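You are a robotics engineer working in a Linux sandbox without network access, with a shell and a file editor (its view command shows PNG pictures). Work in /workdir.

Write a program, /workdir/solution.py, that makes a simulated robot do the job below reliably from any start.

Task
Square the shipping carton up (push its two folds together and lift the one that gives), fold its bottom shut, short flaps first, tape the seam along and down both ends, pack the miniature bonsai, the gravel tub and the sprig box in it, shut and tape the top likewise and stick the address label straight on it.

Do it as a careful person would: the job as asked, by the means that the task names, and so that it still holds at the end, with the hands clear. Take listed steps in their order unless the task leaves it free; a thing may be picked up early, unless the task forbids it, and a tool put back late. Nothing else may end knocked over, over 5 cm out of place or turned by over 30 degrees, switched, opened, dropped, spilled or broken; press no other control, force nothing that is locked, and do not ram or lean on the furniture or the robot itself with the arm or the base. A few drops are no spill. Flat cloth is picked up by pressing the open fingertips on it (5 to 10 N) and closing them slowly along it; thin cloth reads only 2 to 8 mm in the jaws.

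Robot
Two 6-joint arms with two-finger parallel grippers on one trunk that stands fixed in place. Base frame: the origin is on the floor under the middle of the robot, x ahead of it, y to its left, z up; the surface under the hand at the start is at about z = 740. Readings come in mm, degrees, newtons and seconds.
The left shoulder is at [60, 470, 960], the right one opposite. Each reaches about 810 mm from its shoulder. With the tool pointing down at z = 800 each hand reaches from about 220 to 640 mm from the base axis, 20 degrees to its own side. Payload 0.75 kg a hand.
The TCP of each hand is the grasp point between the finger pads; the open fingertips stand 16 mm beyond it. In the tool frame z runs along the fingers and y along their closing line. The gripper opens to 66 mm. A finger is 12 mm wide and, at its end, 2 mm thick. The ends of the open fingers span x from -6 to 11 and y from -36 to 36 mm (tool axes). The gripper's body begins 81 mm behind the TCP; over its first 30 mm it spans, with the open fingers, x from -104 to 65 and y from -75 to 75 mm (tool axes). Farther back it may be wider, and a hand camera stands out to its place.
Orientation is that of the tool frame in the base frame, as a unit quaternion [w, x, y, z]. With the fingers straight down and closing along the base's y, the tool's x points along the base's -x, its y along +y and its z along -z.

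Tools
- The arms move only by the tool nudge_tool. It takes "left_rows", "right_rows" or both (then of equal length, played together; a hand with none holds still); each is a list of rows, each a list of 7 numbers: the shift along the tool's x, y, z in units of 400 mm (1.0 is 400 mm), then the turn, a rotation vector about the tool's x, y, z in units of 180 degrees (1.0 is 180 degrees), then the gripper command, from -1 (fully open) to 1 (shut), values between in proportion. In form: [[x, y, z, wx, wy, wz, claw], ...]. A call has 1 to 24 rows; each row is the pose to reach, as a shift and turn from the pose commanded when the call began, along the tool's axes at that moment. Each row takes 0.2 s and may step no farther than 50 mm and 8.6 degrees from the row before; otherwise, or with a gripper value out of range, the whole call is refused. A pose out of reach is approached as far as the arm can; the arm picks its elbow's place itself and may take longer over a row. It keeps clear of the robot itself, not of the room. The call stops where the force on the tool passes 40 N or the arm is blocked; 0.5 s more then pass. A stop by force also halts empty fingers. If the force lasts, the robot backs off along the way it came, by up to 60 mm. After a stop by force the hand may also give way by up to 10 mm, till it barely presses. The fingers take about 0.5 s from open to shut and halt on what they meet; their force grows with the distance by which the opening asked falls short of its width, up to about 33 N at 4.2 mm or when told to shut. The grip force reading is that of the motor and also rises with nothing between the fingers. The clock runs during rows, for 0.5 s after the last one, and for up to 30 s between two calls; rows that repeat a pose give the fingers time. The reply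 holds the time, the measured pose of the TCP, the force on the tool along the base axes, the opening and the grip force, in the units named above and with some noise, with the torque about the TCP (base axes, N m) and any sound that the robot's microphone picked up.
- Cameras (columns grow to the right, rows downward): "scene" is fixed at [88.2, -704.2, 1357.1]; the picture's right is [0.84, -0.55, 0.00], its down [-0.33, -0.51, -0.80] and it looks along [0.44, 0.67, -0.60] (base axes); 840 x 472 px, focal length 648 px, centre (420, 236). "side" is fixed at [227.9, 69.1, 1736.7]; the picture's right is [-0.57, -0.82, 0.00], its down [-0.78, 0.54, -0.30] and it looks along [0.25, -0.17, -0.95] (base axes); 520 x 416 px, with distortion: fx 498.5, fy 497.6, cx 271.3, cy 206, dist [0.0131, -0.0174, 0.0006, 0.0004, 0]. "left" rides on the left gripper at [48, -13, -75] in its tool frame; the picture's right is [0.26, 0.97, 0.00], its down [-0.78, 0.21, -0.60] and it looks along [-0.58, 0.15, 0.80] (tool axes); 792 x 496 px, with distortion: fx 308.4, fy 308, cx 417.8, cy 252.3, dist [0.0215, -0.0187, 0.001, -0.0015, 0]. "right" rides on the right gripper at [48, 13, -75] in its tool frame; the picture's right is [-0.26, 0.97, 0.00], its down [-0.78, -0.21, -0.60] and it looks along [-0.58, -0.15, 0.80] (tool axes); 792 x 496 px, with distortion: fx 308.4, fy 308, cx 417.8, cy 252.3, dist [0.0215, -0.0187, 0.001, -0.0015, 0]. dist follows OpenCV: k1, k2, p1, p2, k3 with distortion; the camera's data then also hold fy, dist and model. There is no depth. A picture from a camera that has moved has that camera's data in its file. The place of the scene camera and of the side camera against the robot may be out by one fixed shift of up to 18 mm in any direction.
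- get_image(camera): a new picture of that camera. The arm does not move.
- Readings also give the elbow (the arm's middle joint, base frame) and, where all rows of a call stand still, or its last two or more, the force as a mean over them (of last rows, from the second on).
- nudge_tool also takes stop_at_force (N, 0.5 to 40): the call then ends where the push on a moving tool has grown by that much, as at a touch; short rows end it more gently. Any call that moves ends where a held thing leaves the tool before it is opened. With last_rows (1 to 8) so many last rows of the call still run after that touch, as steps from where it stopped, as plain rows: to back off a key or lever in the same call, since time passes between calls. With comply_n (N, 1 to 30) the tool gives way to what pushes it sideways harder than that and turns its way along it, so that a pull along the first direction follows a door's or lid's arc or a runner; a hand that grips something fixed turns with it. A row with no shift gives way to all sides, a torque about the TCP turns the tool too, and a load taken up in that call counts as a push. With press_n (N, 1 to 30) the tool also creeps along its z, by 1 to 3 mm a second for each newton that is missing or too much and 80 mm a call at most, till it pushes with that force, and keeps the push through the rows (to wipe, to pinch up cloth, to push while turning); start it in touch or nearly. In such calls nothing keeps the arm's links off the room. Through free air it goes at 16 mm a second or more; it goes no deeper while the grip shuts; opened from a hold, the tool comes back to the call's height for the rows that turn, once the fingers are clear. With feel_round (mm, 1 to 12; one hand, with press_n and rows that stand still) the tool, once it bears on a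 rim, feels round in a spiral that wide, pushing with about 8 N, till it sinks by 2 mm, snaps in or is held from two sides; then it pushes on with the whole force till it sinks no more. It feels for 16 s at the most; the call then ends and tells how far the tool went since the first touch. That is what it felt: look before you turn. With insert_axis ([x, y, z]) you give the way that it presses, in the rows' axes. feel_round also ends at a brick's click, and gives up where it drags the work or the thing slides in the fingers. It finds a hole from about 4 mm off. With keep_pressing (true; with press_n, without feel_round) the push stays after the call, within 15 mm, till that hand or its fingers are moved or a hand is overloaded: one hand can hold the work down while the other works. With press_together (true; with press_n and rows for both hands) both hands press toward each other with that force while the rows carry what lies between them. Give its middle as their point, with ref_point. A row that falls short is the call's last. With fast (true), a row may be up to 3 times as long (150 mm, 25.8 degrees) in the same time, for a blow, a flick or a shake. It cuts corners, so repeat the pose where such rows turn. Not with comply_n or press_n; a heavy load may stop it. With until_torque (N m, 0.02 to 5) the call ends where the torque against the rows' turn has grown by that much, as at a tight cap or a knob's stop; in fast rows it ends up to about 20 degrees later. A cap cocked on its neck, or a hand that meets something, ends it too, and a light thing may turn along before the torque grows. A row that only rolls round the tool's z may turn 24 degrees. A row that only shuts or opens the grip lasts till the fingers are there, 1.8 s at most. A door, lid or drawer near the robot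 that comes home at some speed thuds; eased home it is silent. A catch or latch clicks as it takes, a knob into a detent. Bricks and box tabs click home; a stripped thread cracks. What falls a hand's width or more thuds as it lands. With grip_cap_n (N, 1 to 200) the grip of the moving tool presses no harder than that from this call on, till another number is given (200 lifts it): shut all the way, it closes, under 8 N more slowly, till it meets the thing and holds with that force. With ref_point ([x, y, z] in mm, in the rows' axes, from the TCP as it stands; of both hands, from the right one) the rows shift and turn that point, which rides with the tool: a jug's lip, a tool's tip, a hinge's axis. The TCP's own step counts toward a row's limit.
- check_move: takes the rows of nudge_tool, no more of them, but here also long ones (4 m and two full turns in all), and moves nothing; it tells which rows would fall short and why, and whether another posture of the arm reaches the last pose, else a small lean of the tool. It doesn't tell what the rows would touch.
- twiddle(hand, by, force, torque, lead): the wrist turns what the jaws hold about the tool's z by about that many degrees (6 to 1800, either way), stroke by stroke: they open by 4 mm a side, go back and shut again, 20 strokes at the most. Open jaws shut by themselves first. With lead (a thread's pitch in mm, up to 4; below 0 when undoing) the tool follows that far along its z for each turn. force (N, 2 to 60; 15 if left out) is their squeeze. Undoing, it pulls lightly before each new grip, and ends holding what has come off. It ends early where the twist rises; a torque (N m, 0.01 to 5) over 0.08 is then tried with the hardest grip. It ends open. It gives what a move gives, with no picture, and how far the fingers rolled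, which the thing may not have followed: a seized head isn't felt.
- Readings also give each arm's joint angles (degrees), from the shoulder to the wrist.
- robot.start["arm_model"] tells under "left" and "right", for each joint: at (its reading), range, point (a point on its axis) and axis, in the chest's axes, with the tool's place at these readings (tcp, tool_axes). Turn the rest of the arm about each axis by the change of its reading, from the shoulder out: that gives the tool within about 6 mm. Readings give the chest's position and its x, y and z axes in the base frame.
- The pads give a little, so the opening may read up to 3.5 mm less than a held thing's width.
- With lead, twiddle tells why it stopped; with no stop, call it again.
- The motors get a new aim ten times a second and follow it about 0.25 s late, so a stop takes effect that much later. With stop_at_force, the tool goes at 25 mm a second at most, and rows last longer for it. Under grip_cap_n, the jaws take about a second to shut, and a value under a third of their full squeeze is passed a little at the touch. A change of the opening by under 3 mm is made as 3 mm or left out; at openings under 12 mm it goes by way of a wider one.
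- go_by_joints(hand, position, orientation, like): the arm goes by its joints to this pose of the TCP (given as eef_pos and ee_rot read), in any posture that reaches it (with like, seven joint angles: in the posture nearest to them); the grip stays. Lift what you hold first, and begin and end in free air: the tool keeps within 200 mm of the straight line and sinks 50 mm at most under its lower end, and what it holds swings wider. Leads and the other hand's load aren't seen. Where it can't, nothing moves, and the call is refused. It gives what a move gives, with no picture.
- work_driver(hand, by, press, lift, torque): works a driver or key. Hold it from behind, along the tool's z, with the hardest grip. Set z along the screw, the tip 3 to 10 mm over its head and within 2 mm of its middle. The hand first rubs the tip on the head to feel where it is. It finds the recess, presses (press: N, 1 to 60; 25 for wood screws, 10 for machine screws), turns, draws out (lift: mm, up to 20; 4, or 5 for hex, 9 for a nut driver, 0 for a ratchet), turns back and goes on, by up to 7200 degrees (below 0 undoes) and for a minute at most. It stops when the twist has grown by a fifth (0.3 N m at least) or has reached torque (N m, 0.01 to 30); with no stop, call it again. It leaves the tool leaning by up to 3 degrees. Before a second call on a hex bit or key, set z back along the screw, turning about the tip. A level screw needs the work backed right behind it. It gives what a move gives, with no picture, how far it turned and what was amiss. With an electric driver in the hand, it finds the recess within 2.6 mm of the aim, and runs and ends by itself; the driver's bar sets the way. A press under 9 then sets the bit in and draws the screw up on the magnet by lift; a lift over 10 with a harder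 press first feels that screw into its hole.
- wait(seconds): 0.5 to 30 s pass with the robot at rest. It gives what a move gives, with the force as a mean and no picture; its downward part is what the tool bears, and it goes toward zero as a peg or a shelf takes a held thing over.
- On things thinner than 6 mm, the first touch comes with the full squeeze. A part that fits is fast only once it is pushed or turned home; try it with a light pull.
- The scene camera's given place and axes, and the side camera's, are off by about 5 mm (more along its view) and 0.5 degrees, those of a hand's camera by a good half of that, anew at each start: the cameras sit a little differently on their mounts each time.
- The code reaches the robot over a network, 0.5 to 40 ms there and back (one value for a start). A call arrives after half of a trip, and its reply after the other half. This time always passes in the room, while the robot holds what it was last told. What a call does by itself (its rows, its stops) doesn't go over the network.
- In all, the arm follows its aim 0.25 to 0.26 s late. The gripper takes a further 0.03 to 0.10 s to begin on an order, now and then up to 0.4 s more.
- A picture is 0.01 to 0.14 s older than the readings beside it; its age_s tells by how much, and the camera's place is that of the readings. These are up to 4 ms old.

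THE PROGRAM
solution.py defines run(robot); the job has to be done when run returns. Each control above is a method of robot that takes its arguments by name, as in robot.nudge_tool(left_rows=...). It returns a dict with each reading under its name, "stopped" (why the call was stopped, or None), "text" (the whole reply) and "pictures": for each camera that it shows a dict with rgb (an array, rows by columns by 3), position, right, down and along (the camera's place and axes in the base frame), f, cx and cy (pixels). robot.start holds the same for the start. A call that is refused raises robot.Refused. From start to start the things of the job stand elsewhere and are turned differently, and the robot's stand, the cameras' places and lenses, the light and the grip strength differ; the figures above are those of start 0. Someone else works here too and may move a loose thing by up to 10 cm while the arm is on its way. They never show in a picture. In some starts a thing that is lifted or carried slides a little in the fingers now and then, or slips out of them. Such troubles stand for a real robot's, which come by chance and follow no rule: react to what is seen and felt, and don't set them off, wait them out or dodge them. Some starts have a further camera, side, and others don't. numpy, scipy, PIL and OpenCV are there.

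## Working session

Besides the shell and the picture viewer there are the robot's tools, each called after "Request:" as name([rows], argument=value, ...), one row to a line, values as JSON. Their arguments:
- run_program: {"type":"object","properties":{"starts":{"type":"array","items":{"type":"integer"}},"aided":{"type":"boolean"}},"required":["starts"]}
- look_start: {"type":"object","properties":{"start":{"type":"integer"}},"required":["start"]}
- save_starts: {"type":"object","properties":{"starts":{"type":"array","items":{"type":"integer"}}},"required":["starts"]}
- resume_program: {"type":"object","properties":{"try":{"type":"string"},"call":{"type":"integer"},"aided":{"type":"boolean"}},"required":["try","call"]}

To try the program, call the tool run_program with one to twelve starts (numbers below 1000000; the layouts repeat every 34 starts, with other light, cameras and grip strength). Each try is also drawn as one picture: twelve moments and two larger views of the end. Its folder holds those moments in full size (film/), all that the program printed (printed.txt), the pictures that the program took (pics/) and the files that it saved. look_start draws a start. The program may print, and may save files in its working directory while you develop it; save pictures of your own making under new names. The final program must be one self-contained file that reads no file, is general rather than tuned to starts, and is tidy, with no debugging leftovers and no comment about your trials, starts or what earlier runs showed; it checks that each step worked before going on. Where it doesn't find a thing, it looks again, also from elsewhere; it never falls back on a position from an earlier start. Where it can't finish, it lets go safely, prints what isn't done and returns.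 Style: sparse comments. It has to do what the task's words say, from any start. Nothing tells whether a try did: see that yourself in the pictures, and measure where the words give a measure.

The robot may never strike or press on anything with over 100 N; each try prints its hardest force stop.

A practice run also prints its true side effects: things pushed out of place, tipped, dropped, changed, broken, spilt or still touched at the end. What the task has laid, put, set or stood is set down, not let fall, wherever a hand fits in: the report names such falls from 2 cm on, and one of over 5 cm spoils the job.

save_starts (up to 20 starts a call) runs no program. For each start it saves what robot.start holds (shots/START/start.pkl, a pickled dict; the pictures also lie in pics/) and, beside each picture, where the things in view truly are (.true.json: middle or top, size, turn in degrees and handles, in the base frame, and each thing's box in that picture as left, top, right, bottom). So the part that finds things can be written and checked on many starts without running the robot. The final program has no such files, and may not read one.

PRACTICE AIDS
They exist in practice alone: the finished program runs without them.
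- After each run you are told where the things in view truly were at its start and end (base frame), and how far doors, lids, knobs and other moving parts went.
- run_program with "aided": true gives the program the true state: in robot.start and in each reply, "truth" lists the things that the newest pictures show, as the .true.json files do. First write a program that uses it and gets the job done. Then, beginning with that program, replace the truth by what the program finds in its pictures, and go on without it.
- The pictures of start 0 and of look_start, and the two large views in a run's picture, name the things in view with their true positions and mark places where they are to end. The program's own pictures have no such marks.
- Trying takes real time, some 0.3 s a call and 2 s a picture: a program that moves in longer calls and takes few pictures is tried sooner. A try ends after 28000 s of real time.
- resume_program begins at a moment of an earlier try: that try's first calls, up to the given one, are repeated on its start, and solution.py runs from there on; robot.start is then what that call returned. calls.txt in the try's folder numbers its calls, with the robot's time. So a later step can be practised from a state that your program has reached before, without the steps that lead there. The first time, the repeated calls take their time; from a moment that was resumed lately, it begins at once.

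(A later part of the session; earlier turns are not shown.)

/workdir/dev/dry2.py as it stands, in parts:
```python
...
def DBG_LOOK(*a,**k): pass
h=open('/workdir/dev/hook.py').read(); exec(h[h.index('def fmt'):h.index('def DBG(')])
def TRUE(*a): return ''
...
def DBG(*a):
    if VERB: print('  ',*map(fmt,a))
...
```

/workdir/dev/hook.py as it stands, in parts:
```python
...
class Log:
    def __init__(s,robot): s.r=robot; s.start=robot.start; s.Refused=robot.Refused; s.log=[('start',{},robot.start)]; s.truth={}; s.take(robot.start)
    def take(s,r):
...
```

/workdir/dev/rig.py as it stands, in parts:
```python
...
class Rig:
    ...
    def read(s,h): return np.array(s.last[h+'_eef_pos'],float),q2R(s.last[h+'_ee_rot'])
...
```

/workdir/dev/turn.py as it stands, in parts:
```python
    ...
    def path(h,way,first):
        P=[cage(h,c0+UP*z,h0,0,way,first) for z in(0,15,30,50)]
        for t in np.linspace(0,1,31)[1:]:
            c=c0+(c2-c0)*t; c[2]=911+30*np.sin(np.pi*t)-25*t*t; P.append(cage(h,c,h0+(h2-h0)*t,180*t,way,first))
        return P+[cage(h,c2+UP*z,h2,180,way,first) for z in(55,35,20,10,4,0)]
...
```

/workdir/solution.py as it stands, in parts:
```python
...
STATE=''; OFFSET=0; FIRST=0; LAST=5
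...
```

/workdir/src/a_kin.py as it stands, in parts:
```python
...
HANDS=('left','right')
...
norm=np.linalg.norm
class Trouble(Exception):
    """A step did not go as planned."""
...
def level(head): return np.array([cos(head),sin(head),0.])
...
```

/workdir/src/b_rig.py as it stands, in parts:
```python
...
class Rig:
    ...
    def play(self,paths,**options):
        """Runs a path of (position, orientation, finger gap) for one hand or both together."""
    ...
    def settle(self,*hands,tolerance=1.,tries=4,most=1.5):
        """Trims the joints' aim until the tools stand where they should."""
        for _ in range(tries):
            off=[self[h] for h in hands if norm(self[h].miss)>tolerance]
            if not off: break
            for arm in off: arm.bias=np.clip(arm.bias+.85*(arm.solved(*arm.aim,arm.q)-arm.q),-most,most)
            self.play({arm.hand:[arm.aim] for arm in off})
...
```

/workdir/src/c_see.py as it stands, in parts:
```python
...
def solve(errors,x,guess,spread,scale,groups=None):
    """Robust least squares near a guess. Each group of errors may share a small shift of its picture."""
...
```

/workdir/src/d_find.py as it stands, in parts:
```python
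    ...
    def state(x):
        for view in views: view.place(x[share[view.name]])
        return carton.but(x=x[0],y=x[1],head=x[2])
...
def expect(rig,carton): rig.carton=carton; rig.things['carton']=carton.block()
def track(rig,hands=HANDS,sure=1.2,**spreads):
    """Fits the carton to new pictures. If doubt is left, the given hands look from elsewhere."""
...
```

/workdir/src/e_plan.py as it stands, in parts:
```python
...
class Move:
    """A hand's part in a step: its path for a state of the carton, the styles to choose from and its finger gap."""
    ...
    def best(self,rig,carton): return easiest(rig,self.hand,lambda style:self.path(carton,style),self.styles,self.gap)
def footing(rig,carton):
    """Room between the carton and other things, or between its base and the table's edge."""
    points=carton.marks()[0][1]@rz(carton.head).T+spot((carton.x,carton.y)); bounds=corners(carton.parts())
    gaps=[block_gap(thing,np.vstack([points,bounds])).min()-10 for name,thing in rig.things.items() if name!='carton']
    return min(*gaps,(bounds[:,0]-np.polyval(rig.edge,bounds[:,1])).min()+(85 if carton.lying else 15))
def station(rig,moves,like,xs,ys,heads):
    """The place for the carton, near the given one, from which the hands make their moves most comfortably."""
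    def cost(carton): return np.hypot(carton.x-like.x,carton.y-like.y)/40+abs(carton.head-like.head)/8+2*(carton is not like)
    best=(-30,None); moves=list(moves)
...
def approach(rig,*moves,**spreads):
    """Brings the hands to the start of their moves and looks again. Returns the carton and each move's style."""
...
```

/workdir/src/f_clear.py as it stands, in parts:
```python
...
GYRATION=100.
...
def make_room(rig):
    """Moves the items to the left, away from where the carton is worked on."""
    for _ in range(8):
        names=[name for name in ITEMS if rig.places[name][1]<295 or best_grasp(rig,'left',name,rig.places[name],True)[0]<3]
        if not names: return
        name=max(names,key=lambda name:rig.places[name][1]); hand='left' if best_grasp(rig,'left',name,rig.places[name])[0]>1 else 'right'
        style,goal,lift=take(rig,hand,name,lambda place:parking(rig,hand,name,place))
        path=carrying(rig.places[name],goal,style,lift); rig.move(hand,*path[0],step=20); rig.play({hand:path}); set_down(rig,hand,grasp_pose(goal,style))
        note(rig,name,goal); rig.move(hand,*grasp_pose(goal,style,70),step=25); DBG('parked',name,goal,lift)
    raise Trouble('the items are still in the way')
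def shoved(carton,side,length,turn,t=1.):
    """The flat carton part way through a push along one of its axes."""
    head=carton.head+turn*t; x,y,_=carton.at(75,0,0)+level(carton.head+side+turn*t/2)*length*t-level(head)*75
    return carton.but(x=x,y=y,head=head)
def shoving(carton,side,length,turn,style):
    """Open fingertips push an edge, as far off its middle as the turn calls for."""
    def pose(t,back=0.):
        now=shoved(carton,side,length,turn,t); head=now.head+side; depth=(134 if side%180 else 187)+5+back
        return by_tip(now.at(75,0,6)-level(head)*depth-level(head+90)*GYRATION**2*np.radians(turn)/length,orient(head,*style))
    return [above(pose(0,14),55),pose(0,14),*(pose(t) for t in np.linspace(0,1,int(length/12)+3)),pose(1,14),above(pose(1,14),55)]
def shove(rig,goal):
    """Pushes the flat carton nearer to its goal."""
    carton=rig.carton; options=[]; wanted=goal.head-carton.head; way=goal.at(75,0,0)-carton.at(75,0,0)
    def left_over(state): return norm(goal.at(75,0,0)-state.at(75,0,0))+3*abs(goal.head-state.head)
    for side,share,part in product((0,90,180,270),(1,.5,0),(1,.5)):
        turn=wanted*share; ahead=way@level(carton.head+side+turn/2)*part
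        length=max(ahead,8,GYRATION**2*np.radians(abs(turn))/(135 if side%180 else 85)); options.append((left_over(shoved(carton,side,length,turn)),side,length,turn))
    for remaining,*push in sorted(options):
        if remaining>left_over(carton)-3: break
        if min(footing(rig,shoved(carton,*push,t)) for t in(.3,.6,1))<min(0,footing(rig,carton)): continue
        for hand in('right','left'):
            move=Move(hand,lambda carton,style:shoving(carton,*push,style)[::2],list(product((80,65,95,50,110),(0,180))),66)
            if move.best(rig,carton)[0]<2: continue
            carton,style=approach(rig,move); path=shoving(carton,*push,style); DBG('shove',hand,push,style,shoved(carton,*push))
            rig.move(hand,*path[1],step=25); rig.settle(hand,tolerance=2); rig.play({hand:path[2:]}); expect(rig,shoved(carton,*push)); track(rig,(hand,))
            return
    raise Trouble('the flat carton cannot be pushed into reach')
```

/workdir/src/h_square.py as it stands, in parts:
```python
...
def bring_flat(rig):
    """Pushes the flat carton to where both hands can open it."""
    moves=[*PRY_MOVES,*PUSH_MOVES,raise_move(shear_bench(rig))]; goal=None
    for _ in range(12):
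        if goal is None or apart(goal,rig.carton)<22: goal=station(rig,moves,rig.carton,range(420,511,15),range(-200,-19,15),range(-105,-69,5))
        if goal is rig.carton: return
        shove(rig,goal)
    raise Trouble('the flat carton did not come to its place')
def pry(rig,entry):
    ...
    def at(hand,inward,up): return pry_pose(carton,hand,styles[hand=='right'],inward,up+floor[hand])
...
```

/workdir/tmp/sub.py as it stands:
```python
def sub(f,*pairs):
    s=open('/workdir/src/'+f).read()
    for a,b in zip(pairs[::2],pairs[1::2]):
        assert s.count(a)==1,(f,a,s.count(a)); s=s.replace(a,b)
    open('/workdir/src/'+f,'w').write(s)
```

```bash
cd /workdir && ./out 079 . 150
```

```text
# runs/079_start0
== 0 find the things #0
46 share 94 <376,-81,-61.9 s2.0L 0,0,0,0> |T 378,-83 y-62 t0 
54 leaflet=792,-115,-90 tape gun=553,-474,10.4 label=604,211,-88 sprig box=495,207,-51 gravel tub=286,106,0 bonsai=359,200,0 -1,252
== 1 make room #54
57 take sprig box 494,207,-52 |T 497,205,757 y128 t0 0,-35,24,0
60 opening 49
66 parked sprig box 490,310,-41 20
69 take bonsai 359,200,0 |T 362,198,783 y145 t0 320,0,28,0
72 opening 52
78 parked bonsai 360,310,14 20
81 take gravel tub 285,105,0 |T 288,104,771 y-175 t0 320,0,45,0
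84 opening 49
90 parked gravel tub 300,460,56 20
== 2 push the carton into reach #90
90 station <385,15,-85.0 s48.0 0,0,0,0> 77 10,10,10,10,10,10,10,10
90 station <480,-50,-85.0 s2.0L 0,0,0,0> 52 9.3,10,9.5,10,10
94 track 3 <376,-81,-61.9 s2.0L 0,0,0,0> 96 0.7 |T 378,-83 y-62 t0 lw2
94 shove right 90,78,-23 95,0 <480,-50,-84.9 s2.0L 0,0,0,0>
99 track 3 <465,-46,-79.9 s1.9L 0,0,0,0> 97 0.5 |T 465,-49 y-80 t0 lw2
103 track 3 <464,-47,-80.0 s1.8L 0,0,0,0> 97 0.7 |T 465,-49 y-80 t0 lw2
103 shove right 90,8.2,-5.1 80,0 <479,-45,-85.1 s1.8L 0,0,0,0>
108 track 3 <466,-46,-80.9 s1.8L 0,0,0,0> 97 0.5 |T lw2
112 track 3 <467,-46,-80.8 s1.8L 0,0,0,0> 98 0.6 |T 468,-48 y-81 t0 lw2
112 shove right 90,8,-4.1 80,0 <480,-44,-84.9 s1.8L 0,0,0,0>
117 track 3 <467,-45,-81.0 s1.8L 0,0,0,0> 96 0.5 |T 468,-47 y-81 t0 lw2
121 track 3 <467,-46,-81.0 s1.8L 0,0,0,0> 98 0.6 |T 468,-47 y-81 t0 lw2
121 shove right 90,8,-4 80,0 <480,-44,-85.0 s1.8L 0,0,0,0>
126 track 3 <467,-46,-81.0 s1.8L 0,0,0,0> 98 0.5 |T 468,-47 y-81 t0 lw2
130 track 3 <468,-45,-80.9 s1.7L 0,0,0,0> 92 0.5 |T 468,-47 y-81 t0 lw2
130 shove right 90,8,-4 80,0 <482,-44,-84.9 s1.7L 0,0,0,0>
135 track 3 <469,-44,-82.2 s1.8L 0,0,0,0> 97 0.5 |T 470,-46 y-82 t0 lw2
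135 station <480,-50,-85.0 s1.8L 0,0,0,0> 52 9.3,9.5,10,10,10
139 track 3 <469,-43,-82.1 s1.8L 0,0,0,0> 95 0.3 |T 470,-46 y-82 t0 lw2
139 shove left 0,8,-2.8 80,0 <474,-51,-85.0 s1.8L 0,0,0,0>
145 track 3 <470,-45,-82.3 s1.7L 0,0,0,0> 92 0.3 |T 471,-48 y-83 t0 lw2
145 station <480,-50,-85.0 s1.7L 0,0,0,0> 52 9.3,9.5,10,10,10
150 track 3 <470,-45,-82.4 s1.8L 0,0,0,0> 92 0.3 |T 471,-48 y-83 t0 lw2
150 shove left 0,8,-2.7 80,0 <474,-53,-85.1 s1.8L 0,0,0,0>
156 track 3 <470,-46,-82.5 s1.8L 0,0,0,0> 92 0.3 |T 471,-49 y-83 t0 lw2
156 station <480,-50,-85.0 s1.8L 0,0,0,0> 52 9.3,10,9.5,10,10
160 track 3 <470,-46,-82.5 s1.9L 0,0,0,0> 92 0.3 |T 471,-49 y-83 t0 lw2
160 shove right 90,8,-2.5 80,0 <481,-45,-85.0 s1.9L 0,0,0,0>
165 track 3 <471,-46,-82.6 s1.9L 0,0,0,0> 92 0.3 |T 472,-49 y-83 t0 lw2
165 station <480,-50,-85.0 s1.9L 0,0,0,0> 52 9.3,9.5,10,10,10
169 track 3 <471,-46,-82.6 s2.0L 0,0,0,0> 92 0.3 |T 472,-49 y-83 t0 lw2
169 shove right 90,8,-2.4 80,0 <482,-45,-85.0 s2.0L 0,0,0,0>
174 track 3 <472,-46,-82.8 s1.9L 0,0,0,0> 92 0.3 |T 473,-49 y-83 t0 lw2
174 station <480,-50,-85.0 s1.9L 0,0,0,0> 52 9.3,10,9.5,10,10
178 track 3 <472,-46,-82.8 s1.9L 0,0,0,0> 94 0.3 |T 473,-49 y-83 t0 lw2
178 shove right 90,8,-2.2 80,0 <482,-45,-85.0 s1.9L 0,0,0,0>
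183 track 3 <472,-46,-82.9 s1.9L 0,0,0,0> 93 0.3 |T 473,-49 y-83 t0 lw2
183 station <480,-50,-85.0 s1.9L 0,0,0,0> 52 9.3,10,9.5,10,10
187 track 3 <472,-46,-82.8 s1.9L 0,0,0,0> 92 0.4 |T 473,-49 y-83 t0 lw2
187 shove right 90,8,-2.1 80,0 <482,-45,-84.9 s1.9L 0,0,0,0>
192 track 3 <473,-46,-82.9 s1.9L 0,0,0,0> 92 0.3 |T 474,-49 y-83 t0 lw2
192 station <480,-50,-85.0 s1.9L 0,0,0,0> 52 9.3,9.5,10,10,10
197 track 3 <473,-46,-82.9 s1.9L 0,0,0,0> 92 0.3 |T 474,-49 y-83 t0 lw2
197 shove left 0,8,-2.1 80,0 <476,-54,-85.0 s1.9L 0,0,0,0>
203 track 3 <473,-46,-82.8 s1.9L 0,0,0,0> 91 0.3 |T 474,-49 y-83 t0 lw2
bring_flat:795
Trouble: the flat carton did not come to its place
end 203 None
# runs/079_start5
== 0 find the things #0
46 share 96 <503,-163,-99.0 s2.0L 0,0,0,0> |T 497,-161 y-99 t0 lw2
54 leaflet=836,-225,-87 tape gun=451,-513,-0.5 label=583,70,-73 sprig box=452,61,-52 gravel tub=332,94,0 bonsai=459,188,0 0,258
== 1 make room #54
57 take bonsai 460,187,0 |T 454,189,783 y51 t0 320,0,28,0
61 opening 53
67 parked bonsai 460,310,13.4 20
71 take gravel tub 331,94,0 |T 326,96,771 y68 t0 300,0,45,0
77 opening 50
83 parked gravel tub 330,310,23 20
86 take sprig box 453,59,-52 |T 446,62,757 y128 t0 0,-20,24,0
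89 opening 49
95 parked sprig box 450,420,-43 105
== 2 push the carton into reach #95
95 station <385,15,-85.0 s48.0 0,0,0,0> 68 10,10,10,10,10,10,10,10
95 station <480,-125,-95.0 s2.0L 0,0,0,0> 23 9.3,6.6,9.4,10,10
99 track 3 <504,-164,-99.4 s2.2L 0,0,0,0> 93 1.1 |T 497,-161 y-99 t0 lw2
99 shove right 180,34,4 110,180 <504,-129,-95.4 s2.2L 0,0,0,0>
106 track 3 <506,-127,-96.4 s2.2L 0,0,0,0> 93 1.2 |T 499,-125 y-96 t0 lw2
111 track 3 <505,-125,-96.0 s1.8L 0,0,0,0> 95 0.9 |T 499,-125 y-96 t0 lw2
111 shove right 270,24,1.4 110,0 <479,-123,-94.6 s1.8L 0,0,0,0>
117 track 3 <486,-120,-97.1 s1.4L 0,0,0,0> 97 1.3 |T 480,-119 y-97 t0 lw2
119 track 4 <485,-121,-97.1 s2.0L 0,0,0,0> 98 0.6 |T 480,-119 y-97 t0 lw2
119 station <480,-110,-95.0 s2.0L 0,0,0,0> 14.7 6.8,10,10,10,9.3
123 track 3 <486,-121,-97.1 s1.8L 0,0,0,0> 99 0.7 |T 480,-119 y-97 t0 lw2
123 shove right 180,10,2.1 80,0 <484,-111,-95.1 s1.8L 0,0,0,0>
129 track 3 <486,-121,-97.1 s1.6L 0,0,0,0> 99 0.8 |T 480,-119 y-97 t0 lw2
129 station <480,-110,-95.0 s1.6L 0,0,0,0> 14.8 6.8,10,10,10,9.3
133 track 3 <486,-121,-97.1 s1.7L 0,0,0,0> 98 0.8 |T 480,-119 y-97 t0 lw2
133 shove right 180,10,2.1 80,0 <484,-111,-95.0 s1.7L 0,0,0,0>
138 track 3 <486,-119,-97.0 s1.7L 0,0,0,0> 100 0.7 |T 480,-117 y-97 t0 lw2
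138 station <480,-110,-95.0 s1.7L 0,0,0,0> 14.8 6.8,10,10,10,9.3
142 track 3 <486,-119,-97.0 s1.7L 0,0,0,0> 98 0.7 |T 480,-117 y-97 t0 lw2
142 shove right 180,8.6,2 80,0 <484,-110,-95.0 s1.7L 0,0,0,0>
147 track 3 <486,-118,-96.9 s1.6L 0,0,0,0> 96 0.8 |T 480,-116 y-97 t0 
147 station <480,-110,-95.0 s1.6L 0,0,0,0> 14.8 6.8,10,10,10,9.3
152 track 3 <486,-118,-96.9 s1.7L 0,0,0,0> 97 0.8 |T 480,-116 y-97 t0 lw2
152 shove right 180,8,1.9 80,0 <485,-110,-95.0 s1.7L 0,0,0,0>
158 track 3 <486,-115,-96.6 s1.5L 0,0,0,0> 100 0.8 |T 480,-114 y-97 t0 
158 station <480,-110,-95.0 s1.5L 0,0,0,0> 14.8 6.8,10,10,10,9.3
163 track 3 <486,-116,-96.6 s1.8L 0,0,0,0> 98 0.7 |T 480,-114 y-97 t0 lw2
163 shove right 180,8,1.6 80,0 <484,-108,-95.0 s1.8L 0,0,0,0>
169 track 3 <486,-115,-96.5 s1.8L 0,0,0,0> 98 0.7 |T 480,-112 y-97 t0 lw2
169 station <480,-110,-95.0 s1.8L 0,0,0,0> 14.7 6.8,10,10,10,9.3
173 track 3 <486,-113,-96.5 s1.5L 0,0,0,0> 96 1.3 |T 480,-112 y-97 t0 lw2
173 shove right 270,8,1.5 110,0 <476,-112,-95.0 s1.5L 0,0,0,0>
182 track 3 <484,-112,-96.3 s1.4L 0,0,0,0> 95 1.3 |T 478,-112 y-96 t0 lw2
184 track 4 <484,-113,-96.3 s1.9L 0,0,0,0> 98 0.6 |T 478,-112 y-96 t0 lw2
184 station <480,-110,-95.0 s1.9L 0,0,0,0> 14.7 6.8,10,10,10,9.3
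bring_flat:794 shove:732
Trouble: the flat carton cannot be pushed into reach
end 184 None
```

```bash
cd /workdir && python3 - <<'EOF'
exec(open('tmp/sub.py').read())
sub('f_clear.py',"rig.play({hand:path[2:]}); expect","rig.play({hand:path[2:-2]}); rig.settle(hand,tolerance=2,tries=2); rig.play({hand:path[-2:]}); expect",
"(134 if side%180 else 187)+5+back","(137 if side%180 else 191)+back")
sub('e_plan.py','+2*(carton is not like)','+5*(carton is not like)')
EOF
for s in 1 3 27; do python3 dev/dry2.py $s -v 2>&1 | grep "shove\|station\|reach\|ok" | cut -c1-150; done
```

```text
== 2 push the carton into reach 77
   station <385,15,-85.0 s48.0 0,0,0,0> 34 10,10,10,10,10,10,10,10
   station <480,-140,-95.0 s2.0L 0,0,0,0> 34 6.1,4.5,9.3,6.1,6.1
   shove right 90,61,0 80,0 <484,-97,-95.0 s2.0L 0,0,0,0>
bring_flat:44 shove:86 the flat carton cannot be pushed into reach
== 2 push the carton into reach 76
   station <385,15,-85.0 s48.0 0,0,0,0> 77 10,10,10,10,10,10,10,10
   station <510,-95,-85.0 s2.0L 0,0,0,0> 10.7 10,9.6,10,10,10
   shove right 90,98,-21 95,0 <524,-147,-85.0 s2.0L 0,0,0,0>
   shove right 180,53,0 80,0 <520,-94,-85.0 s2.0L 0,0,0,0>
   station <510,-95,-85.0 s2.0L 0,0,0,0> 10.7 9.6,10,10,10,10
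bring_flat:44 shove:86 the flat carton cannot be pushed into reach
== 2 push the carton into reach 91
   station <360,15,-85.0 s48.0 0,0,0,0> 14.3 10,10,10,10,10,10,10,10
   station <435,-200,-90.0 s2.0L 0,0,0,0> 70 -0.2,0.2,10,10,-0.1
   shove right 90,30,0 95,0 <435,-197,-90.0 s2.0L 0,0,0,0>
   station <435,-197,-90.0 s2.0L 0,0,0,0> 70 -2.7,-2,10,10,0.6
   station <360,15,-85.0 s48.0 0,0,0,0> 14.3 10,10,10,10,10,10,10,10
   station <435,-197,-90.0 s2.0L 0,0,0,0> 70 -2.7,-2,10,10,0.6
   station <360,15,-85.0 s48.0 0,0,0,0> 14.3 10,10,10,10,10,10,10,10
ok 194 calls 62 pics 288 s, cpu 13
```

```bash
cd /workdir && python3 - <<'EOF'
exec(open('tmp/sub.py').read())
s=open('src/f_clear.py').read(); s=s[:s.index('def shove(rig')]+'''def shove_plans(carton,goal):
    """Sequences of one or two pushes (side, length, turn) that bring the flat carton nearer to its goal, best first."""
    way=goal.at(75,0,0)-carton.at(75,0,0); wanted=goal.head-carton.head; plans=[]
    def left_over(state): return norm(goal.at(75,0,0)-state.at(75,0,0))+3*abs(goal.head-state.head)
    for side,corner,share in product((0,90,180,270),(90,-90),(1,.5,0)):
        sides,turns=(side,side+corner),(wanted*share,wanted*(1-share)); state=carton; plan=[]
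        lengths=np.linalg.solve(np.array([level(carton.head+sides[k]+(turns[0]+wanted*k)/2)[:2] for k in(0,1)]).T,way[:2])
        for push,length,turn in zip(sides,lengths,turns):
            plan=plan+[(push,max(length,8,GYRATION**2*np.radians(abs(turn))/(135 if push%180 else 85)),turn)]; state=shoved(state,*plan[-1])
            if left_over(state)<left_over(carton)-6: plans.append((left_over(state)+8*len(plan),plan))
    return [plan for _,plan in sorted(plans)]
def shover(rig,carton,push):
    """The move for a push, if a hand can make it and the carton meets nothing on its way."""
    if min(footing(rig,shoved(carton,*push,t)) for t in(.3,.6,1))<min(0,footing(rig,carton)): return None
    moves=(Move(hand,lambda carton,style:shoving(carton,*push,style)[::2],list(product((80,65,95,50,110),(0,180))),66) for hand in HANDS[::-1])
    return next((move for move in moves if move.best(rig,carton)[0]>=2),None)
def shove(rig,goal):
    """Pushes the flat carton nearer to its goal. Tells whether there was a way."""
    for push,*later in shove_plans(rig.carton,goal):
        move=shover(rig,rig.carton,push); hand=move and move.hand
        if not move or later and not shover(rig,shoved(rig.carton,*push),later[0]): continue
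        carton,style=approach(rig,move); path=shoving(carton,*push,style); DBG('shove',hand,push,style,shoved(carton,*push))
        rig.move(hand,*path[1],step=25); rig.settle(hand,tolerance=2); rig.play({hand:path[2:-2]}); rig.settle(hand,tolerance=2,tries=2)
        rig.play({hand:path[-2:]}); expect(rig,shoved(carton,*push)); track(rig,(hand,))
        return True
    return False
'''
open('src/f_clear.py','w').write(s)
sub('h_square.py','''    for _ in range(12):
        if goal is None''','''    for _ in range(8):
        if goal is None''','''        if goal is rig.carton: return
        shove(rig,goal)
    raise Trouble('the flat carton did not come to its place')''','''        if goal is rig.carton or not shove(rig,goal): return''')
EOF
f(){ for s in $@; do python3 dev/dry2.py $s -v 2>&1 | grep "shove\|ok\|:[0-9]* " | cut -c1-150 | sed 's/ s2.0L 0,0,0,0//' | tr '\n' ' '; echo; done; }; f 1 3 5 8 10 12 16 > tmp/a.txt & f 17 20 22 26 27 28 31 > tmp/b.txt; wait; cat tmp/a.txt tmp/b.txt; ./bd 5 079_start0 2
```

```text
1: == 0 find the things 0    shove right 0,43,0 110,0 <419,-135,-95.0>    shove right 90,61,0 80,0 <480,-140,-95.0> ok 191 calls 66 pics 292 s, cpu 12 
3: == 0 find the things 0    shove right 90,88,-21 95,0 <515,-149,-85.0>    shove right 180,54,0 80,0 <510,-95,-85.0> ok 171 calls 66 pics 273 s, cpu 8 
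5: == 0 find the things 0    shove right 180,49,4 110,0 <498,-112,-95.0>    shove right 270,17.9,0 110,0 <480,-110,-95.0> ok 189 calls 66 pics 283 s, cpu 10 
8: == 0 find the things 0    shove right 90,76,0 80,0 <496,-169,-91.0>    shove right 180,44,1 80,0 <495,-125,-90.0> ok 170 calls 66 pics 281 s, cpu 7 
10: == 0 find the things 0    shove right 180,37,-12.5 80,0 <461,-72,-72.5>    shove right 90,18.2,-12.5 80,0 <495,-65,-85.0> ok 180 calls 66 pics 283 s, cpu 7 
12: == 0 find the things 0    shove right 90,76,-32 95,0 <495,-161,-90.0>    shove right 180,96,0 110,0 <495,-65,-90.0> ok 169 calls 66 pics 297 s, cpu 10 
16: == 0 find the things 0    shove right 180,53,-2 80,0 <489,-141,-95.0>    shove right 270,9.4,0 110,0 <480,-140,-95.0> ok 185 calls 66 pics 274 s, cpu 11 
17: == 0 find the things 0    shove right 90,65,-1 80,0 <513,-133,-85.0>    shove right 180,38,0 80,0 <510,-95,-85.0> ok 173 calls 66 pics 265 s, cpu 7 
20: == 0 find the things 0    shove right 0,9.4,0 110,0 <399,-124,-92.0>    shove right 90,39,2 95,0 <435,-125,-90.0> ok 182 calls 66 pics 272 s, cpu 11 
22: == 0 find the things 0    shove right 0,33,0 95,0 <351,-152,-101.0>    shove right 90,139,6 110,180 <480,-170,-95.0> ok 178 calls 66 pics 280 s, cpu 8 
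26: == 0 find the things 0    shove right 180,29,-1 110,0 <540,-190,-95.0>    shove right 270,60,0 110,0 <480,-185,-95.0> ok 182 calls 66 pics 284 s, cpu 12 
27: == 0 find the things 0    shove right 90,30,0 95,0 <435,-197,-90.0> ok 194 calls 62 pics 288 s, cpu 14 
28: == 0 find the things 0    shove right 90,74,-2 95,0 <473,-235,-95.0>    shove right 180,81,0 80,0 <480,-155,-95.0> ok 172 calls 66 pics 275 s, cpu 6 
31: == 0 find the things 0    shove right 180,25,12 110,0 <496,-122,-90.0> ok 162 calls 60 pics 252 s, cpu 6 
resume 079_start0 call 90
```

Request:
resume_program(try="079_start0", call=90, aided=true)

```text
start 0: the program ran to its end; ended at 138 s after 0 calls; force stops 0; side effects: none; picture: runs/080_start0/film.png
truly, at the start (base frame, mm): shipping carton middle [378.0, -83.0, 742.0], turned -62.0 degrees; miniature bonsai middle [362.0, 198.0, 783.0], turned 145.0 degrees; shipping carton inside top [334.0, -106.0, 818.0], turned -62.0 degrees; gravel tub middle [288.0, 104.0, 771.0], turned -175.0 degrees; sprig box middle [497.0, 205.0, 757.0], turned 128.0 degrees; address label middle [607.0, 207.0, 815.0], turned -89.0 degrees; shipping carton left bottom flap middle [282.0, -94.0, 748.0], turned to 0.0 degrees (shut 90.0, open 0.0); shipping carton front bottom flap middle [294.0, -127.0, 742.0], turned to 0.0 degrees (shut 90.0, open 0.0); shipping carton left wall middle [361.0, -52.0, 748.0], turned to 2.0 degrees (shut 90.0, open 0.0); shipping carton back bottom flap middle [364.0, -260.0, 751.0], turned to 0.0 degrees (shut 90.0, open 0.0); shipping carton back wall middle [447.0, -216.0, 751.0], turned to 178.0 degrees (shut 90.0, open 0.0); shipping carton right bottom flap middle [384.0, -289.0, 744.0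], turned to -0.0 degrees (shut 90.0, open 0.0); shipping carton right wall middle [464.0, -247.0, 744.0], turned to 2.0 degrees (shut 90.0, open 0.0); shipping carton left top flap middle [441.0, -11.0, 748.0], turned to 0.0 degrees (shut 90.0, open 0.0); shipping carton front top flap middle [461.0, -40.0, 742.0], turned to 0.0 degrees (shut 90.0, open 0.0); label feeder middle [633.0, 208.0, 777.0], turned -89.0 degrees
truly, at the end (base frame, mm): shipping carton middle [378.0, -83.0, 742.0], turned -62.0 degrees; miniature bonsai middle [364.0, 307.0, 783.0], turned 159.0 degrees; shipping carton inside top [334.0, -106.0, 818.0], turned -62.0 degrees; gravel tub middle [304.0, 459.0, 771.0], turned -119.0 degrees; sprig box middle [494.0, 309.0, 757.0], turned 139.0 degrees; address label middle [607.0, 207.0, 815.0], turned -89.0 degrees; red tape gun middle [552.0, -476.0, 769.0], turned 11.0 degrees; shipping carton right bottom flap middle [384.0, -289.0, 744.0], turned to -0.0 degrees (shut 90.0, open 0.0); shipping carton back bottom flap middle [364.0, -260.0, 751.0], turned to 0.0 degrees (shut 90.0, open 0.0); shipping carton right wall middle [464.0, -247.0, 744.0], turned to 2.0 degrees (shut 90.0, open 0.0); shipping carton back wall middle [447.0, -216.0, 751.0], turned to 178.0 degrees (shut 90.0, open 0.0); shipping carton back top flap middle [530.0, -173.0, 751.0], turned to 0.0 degrees (shut 90.0, open 0.0); label feeder middle [633.0, 208.0, 777.0], turned -89.0 degrees; shipping carton front bottom flap middle [294.0, -127.0, 742.0], turned to 0.0 degrees (shut 90.0, open 0.0)
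truly, parts that move: shipping carton left bottom flap turns from 90 (shut) to 0 (open) degrees: 0 at the start, 0 to 0 on the way, 0 at the end; shipping carton front bottom flap turns from 90 (shut) to 0 (open) degrees: 0 at the start, 0 to 0 on the way, 0 at the end; shipping carton left wall turns from 90 (shut) to 0 (open) degrees: 2 at the start, 2 to 2 on the way, 2 at the end; shipping carton back bottom flap turns from 90 (shut) to 0 (open) degrees: 0 at the start, 0 to 0 on the way, 0 at the end; shipping carton back wall turns from 90 (shut) to 0 (open) degrees: 178 at the start, 178 to 178 on the way, 178 at the end; shipping carton right bottom flap turns from 90 (shut) to 0 (open) degrees: -0 at the start, -0 to -0 on the way, -0 at the end; shipping carton right wall turns from 90 (shut) to 0 (open) degrees: 2 at the start, 2 to 2 on the way, 2 at the end; shipping carton left top flap turns from 90 (shut) to 0 (open) degrees: 0 at the start, 0 to 0 on the way, 0 at the end
```

```bash
cd /workdir && ./out "" . 150
```

```text
# runs/080_start0
Traceback (most recent call last):
  File "solution.py", line 865, in run
    rig=Rig(robot)
  File "solution.py", line 168, in __init__
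    self.robot=robot; self.arms={hand:Arm(hand,robot.start) for hand in HANDS}
                                      ~~~^^^^^^^^^^^^^^^^^^
  File "solution.py", line 119, in __init__
    self.update(reading); self.forget(); camera=reading['pictures'][hand]; p,R=self.read
                                                ~~~~~~~~~~~~~~~~~~~^^^^^^
KeyError: 'left'
end 90 138.3
```

```bash
cd /workdir && python3 - <<'EOF'
s=open('dev/hook.py').read()
s=s.replace("s.r=robot; s.start=robot.start;","s.r=robot; s.start=dict(robot.start,pictures={h:dict(position=[0,0,0],right=[1,0,0],down=[0,1,0],along=[0,0,1]) for h in HANDS}) if STATE else robot.start;")
open('dev/hook.py','w').write(s)
EOF
./bd 5 079_start0 2
```

```text
resume 079_start0 call 90
```

Request:
resume_program(try="079_start0", call=90, aided=true)

```text
start 0: the program ran to its end; ended at 342 s after 171 calls; force stops 0; side effects: none; picture: runs/081_start0/film.png
truly, at the start (base frame, mm): shipping carton middle [378.0, -83.0, 742.0], turned -62.0 degrees; miniature bonsai middle [362.0, 198.0, 783.0], turned 145.0 degrees; shipping carton inside top [334.0, -106.0, 818.0], turned -62.0 degrees; gravel tub middle [288.0, 104.0, 771.0], turned -175.0 degrees; sprig box middle [497.0, 205.0, 757.0], turned 128.0 degrees; address label middle [607.0, 207.0, 815.0], turned -89.0 degrees; shipping carton left bottom flap middle [282.0, -94.0, 748.0], turned to 0.0 degrees (shut 90.0, open 0.0); shipping carton front bottom flap middle [294.0, -127.0, 742.0], turned to 0.0 degrees (shut 90.0, open 0.0); shipping carton left wall middle [361.0, -52.0, 748.0], turned to 2.0 degrees (shut 90.0, open 0.0); shipping carton back bottom flap middle [364.0, -260.0, 751.0], turned to 0.0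 degrees (shut 90.0, open 0.0); shipping carton back wall middle [447.0, -216.0, 751.0], turned to 178.0 degrees (shut 90.0, open 0.0); shipping carton right bottom flap middle [384.0, -289.0, 744.0], turned to -0.0 degrees (shut 90.0, open 0.0); shipping carton right wall middle [464.0, -247.0, 744.0], turned to 2.0 degrees (shut 90.0, open 0.0); shipping carton left top flap middle [441.0, -11.0, 748.0], turned to 0.0 degrees (shut 90.0, open 0.0); shipping carton front top flap middle [461.0, -40.0, 742.0], turned to 0.0 degrees (shut 90.0, open 0.0); label feeder middle [633.0, 208.0, 777.0], turned -89.0 degrees
truly, at the end (base frame, mm): shipping carton middle [273.0, 30.0, 871.0], turned -98.0 degrees; miniature bonsai middle [364.0, 307.0, 783.0], turned 159.0 degrees; shipping carton inside top [349.0, 19.0, 921.0], turned -98.0 degrees; gravel tub middle [304.0, 459.0, 771.0], turned -119.0 degrees; sprig box middle [494.0, 309.0, 757.0], turned 139.0 degrees; address label middle [607.0, 207.0, 815.0], turned -89.0 degrees; shipping carton right bottom flap middle [333.0, -91.0, 961.0], turned to -1.4 degrees (shut 90.0, open 0.0); shipping carton left bottom flap middle [364.0, 131.0, 961.0], turned to 0.3 degrees (shut 90.0, open 0.0); shipping carton back bottom flap middle [426.0, 11.0, 965.0], turned to -0.9 degrees (shut 90.0, open 0.0); shipping carton front bottom flap middle [273.0, 30.0, 965.0], turned to 0.8 degrees (shut 90.0, open 0.0); shipping carton right wall middle [334.0, -90.0, 871.0], turned to 90.6 degrees (shut 90.0, open 0.0); shipping carton left wall middle [364.0, 131.0, 871.0], turned to 90.6 degrees (shut 90.0, open 0.0); shipping carton back wall middle [425.0, 11.0, 871.0], turned to 89.4 degrees (shut 90.0, open 0.0); shipping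 carton right top flap middle [333.0, -90.0, 782.0], turned to 0.1 degrees (shut 90.0, open 0.0); shipping carton left top flap middle [364.0, 131.0, 782.0], turned to 0.2 degrees (shut 90.0, open 0.0); shipping carton back top flap middle [425.0, 11.0, 778.0], turned to 0.5 degrees (shut 90.0, open 0.0)
truly, parts that move: shipping carton left bottom flap turns from 90 (shut) to 0 (open) degrees: 0 at the start, 0 to 0.4 on the way, 0.3 at the end; shipping carton front bottom flap turns from 90 (shut) to 0 (open) degrees: 0 at the start, -1.7 to 1.5 on the way, 0.8 at the end; shipping carton left wall turns from 90 (shut) to 0 (open) degrees: 2 at the start, 2 to 135 on the way, 90.6 at the end; shipping carton back bottom flap turns from 90 (shut) to 0 (open) degrees: 0 at the start, -8.3 to 0.5 on the way, -0.9 at the end; shipping carton back wall turns from 90 (shut) to 0 (open) degrees: 178 at the start, 45 to 178 on the way, 89.4 at the end; shipping carton right bottom flap turns from 90 (shut) to 0 (open) degrees: -0 at the start, -4.1 to 3.2 on the way, -1.4 at the end; shipping carton right wall turns from 90 (shut) to 0 (open) degrees: 2 at the start, 2 to 135 on the way, 90.6 at the end; shipping carton left top flap turns from 90 (shut) to 0 (open) degrees: 0 at the start, 0 to 0.4 on the way, 0.2 at the end
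```

```bash
cd /workdir && ./out "" . 150
```

```text
# runs/081_start0
== 2 push the carton into reach #90
90 station <385,15,-85.0 s48.0 0,0,0,0> 77 10,10,10,10,10,10,10,10
90 station <480,-50,-85.0 s2.0L 0,0,0,0> 52 9.3,10,9.5,10,10
94 track 3 <376,-81,-62.0 s2.0L 0,0,0,0> 94 0.7 |T 378,-83 y-62 t0 lw2
94 shove right 90,78,-23 95,0 <480,-50,-85.1 s2.0L 0,0,0,0>
101 track 3 <473,-45,-80.7 s1.9L 0,0,0,0> 97 0.5 |T 474,-47 y-81 t0 lw2
101 station <480,-50,-85.0 s1.9L 0,0,0,0> 52 9.3,10,9.5,10,10
106 track 3 <473,-45,-80.7 s2.0L 0,0,0,0> 94 0.3 |T 474,-47 y-81 t0 lw2
106 shove left 0,8,-2.2 80,0 <477,-52,-82.9 s2.0L 0,0,0,0>
115 track 3 <472,-44,-80.4 s1.9L 0,0,0,0> 95 0.3 |T 473,-47 y-81 t0 lw2
119 track 3 <472,-44,-80.4 s1.9L 0,0,0,0> 95 0.3 |T 473,-47 y-81 t0 lw2
119 shove left 0,8,-2.3 80,0 <476,-51,-82.7 s1.9L 0,0,0,0>
126 track 3 <473,-46,-81.4 s2.1L 0,0,0,0> 95 0.3 |T 475,-49 y-82 t0 lw2
126 station <480,-50,-85.0 s2.1L 0,0,0,0> 52 9.3,9.5,10,10,10
130 track 3 <473,-46,-81.5 s1.8L 0,0,0,0> 93 0.3 |T 475,-49 y-82 t0 lw2
130 shove right 90,8,-3.6 80,0 <486,-44,-85.1 s1.8L 0,0,0,0>
136 track 3 <478,-45,-83.3 s1.9L 0,0,0,0> 93 0.3 |T 479,-48 y-84 t0 lw2
136 station <478,-45,-83.3 s1.9L 0,0,0,0> 47 7.7,10,10,9.1,8.3
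== 3 open the carton #136
136 station <385,15,-85.0 s48.0 0,0,0,0> 77 10,10,10,10,10,10,10,10
136 station <478,-45,-83.3 s1.9L 0,0,0,0> 47 7.7,10,10,9.1,8.3
144 track 3 <477,-46,-83.2 s2.0L 0,0,0,0> 98 0.4 |T 479,-48 y-84 t0 lw2
149 floor left=-1 right=-1.5 l:1.1,-2.7,6.1 r:1.7,-1.4,5.5
155 in l:-2.2,-0.8,1.3
156 pin l:-0.9,-2.5,5.7
158 under r:4.2,-5.9,2.8
160 lifted l:1.1,-3.6,7.7 r:3.3,-7.9,-3.5 |T 480,-47 y-84 t1 kb-2 fb-2 lw19 rb3
169 track 3 <477,-45,-82.2 s6.3L 0,0,0,0> 93 0.5 |T 479,-48 y-83 t0 kb-1 lw6 rb1
176 track 3 <476,-46,-82.2 s6.7L 0,0,0,0> 85 0.8 |T 479,-48 y-83 t0 kb-1 lw6 rb1
182 7 l:-0.6,-0.4,0.8 r:1.2,-1.2,0.9 |T 479,-48 y-83 t0 kb-1 lw6 rb1
184 10 l:-0.4,-0.9,1.1 r:1.4,-2,-0.1 |T 480,-48 y-83 t0 kb-1 lw9 rb1
186 15 l:-1.4,-1.4,1.3 r:2.5,-2.5,0.4 |T 479,-48 y-82 t0 kb-1 lw14 rb1
188 25 l:-1.4,-1.2,0.9 r:2.9,-3.5,0.5 |T 479,-48 y-82 t0 kb-1 lw24 rb1
190 45 l:-0.3,-1.1,1 r:4.2,-3.6,3.6 |T 481,-49 y-82 t0 kb-1 lw45 rb1
192 70 l:0.3,-0.2,0.4 r:4.1,-1.2,8.5 |T 481,-49 y-82 t0 kb-1 lw70 rb1
194 98 l:-1.3,-1.3,0.1 r:3.5,-1.7,7.5 |T 481,-52 y-82 t1 kb-1 lw100 rb1
200 track 3 <478,-46,-82.8 s49.1L 0,0,0,0> 77 0.7 |T 480,-50 y-82 t0 kb-1 lw50 rb1
== 4 stand it up #200
200 station <385,15,-85.0 s48.0 0,0,0,0> 77 10,10,10,10,10,10,10,10
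207 track 3 <479,-44,-82.3 s48.8L 0,0,0,0> 95 0.9 |T 480,-50 y-82 t0 kb-1 lw50 rb1
214 pinch 2.6
221 track 3 <357,12,-92.7 s52.0 -0.9,9.8,0,-17.2> 73 1 |T 358,9 y-93 t90 kb-1 ft1 lw53 rb1
== 5 square it #221
226 track 3 <357,10,-92.9 s52.5 0.6,7.9,-0.2,-1.4> 91 1 |T 358,9 y-93 t90 kb-1 lw53 rb1
233 pinch 3.3
233 pinch 2.6
235 sheared l:5.2,-0.3,-2.7 r:-10.3,7,1.4 |T 348,13 y-91 t91 kb-8 lw135 rb-4
242 track 3 <352,18,-96.5 s93.1 -1.4,7.9,1,-0.3> 90 1.1 |T 354,18 y-97 t90 kb-1 lw93 rb-1
247 track 3 <352,20,-96.6 s93.3 -0.2,-2,0.9,-0.6> 92 0.8 |T 354,18 y-97 t90 kb-1 lw93 rb-1
252 pinch 3.3
252 pinch 2.6
254 sheared l:10,6,0.6 r:-5.1,2.3,1 |T 352,22 y-98 t90 kb-5 ft1 lw52 rb-1
261 track 3 <347,22,-97.8 s90.9 -0.2,-1.9,1.3,-0.6> 93 0.9 |T 349,20 y-98 t90 lw91 rb-1
end 261 None
```

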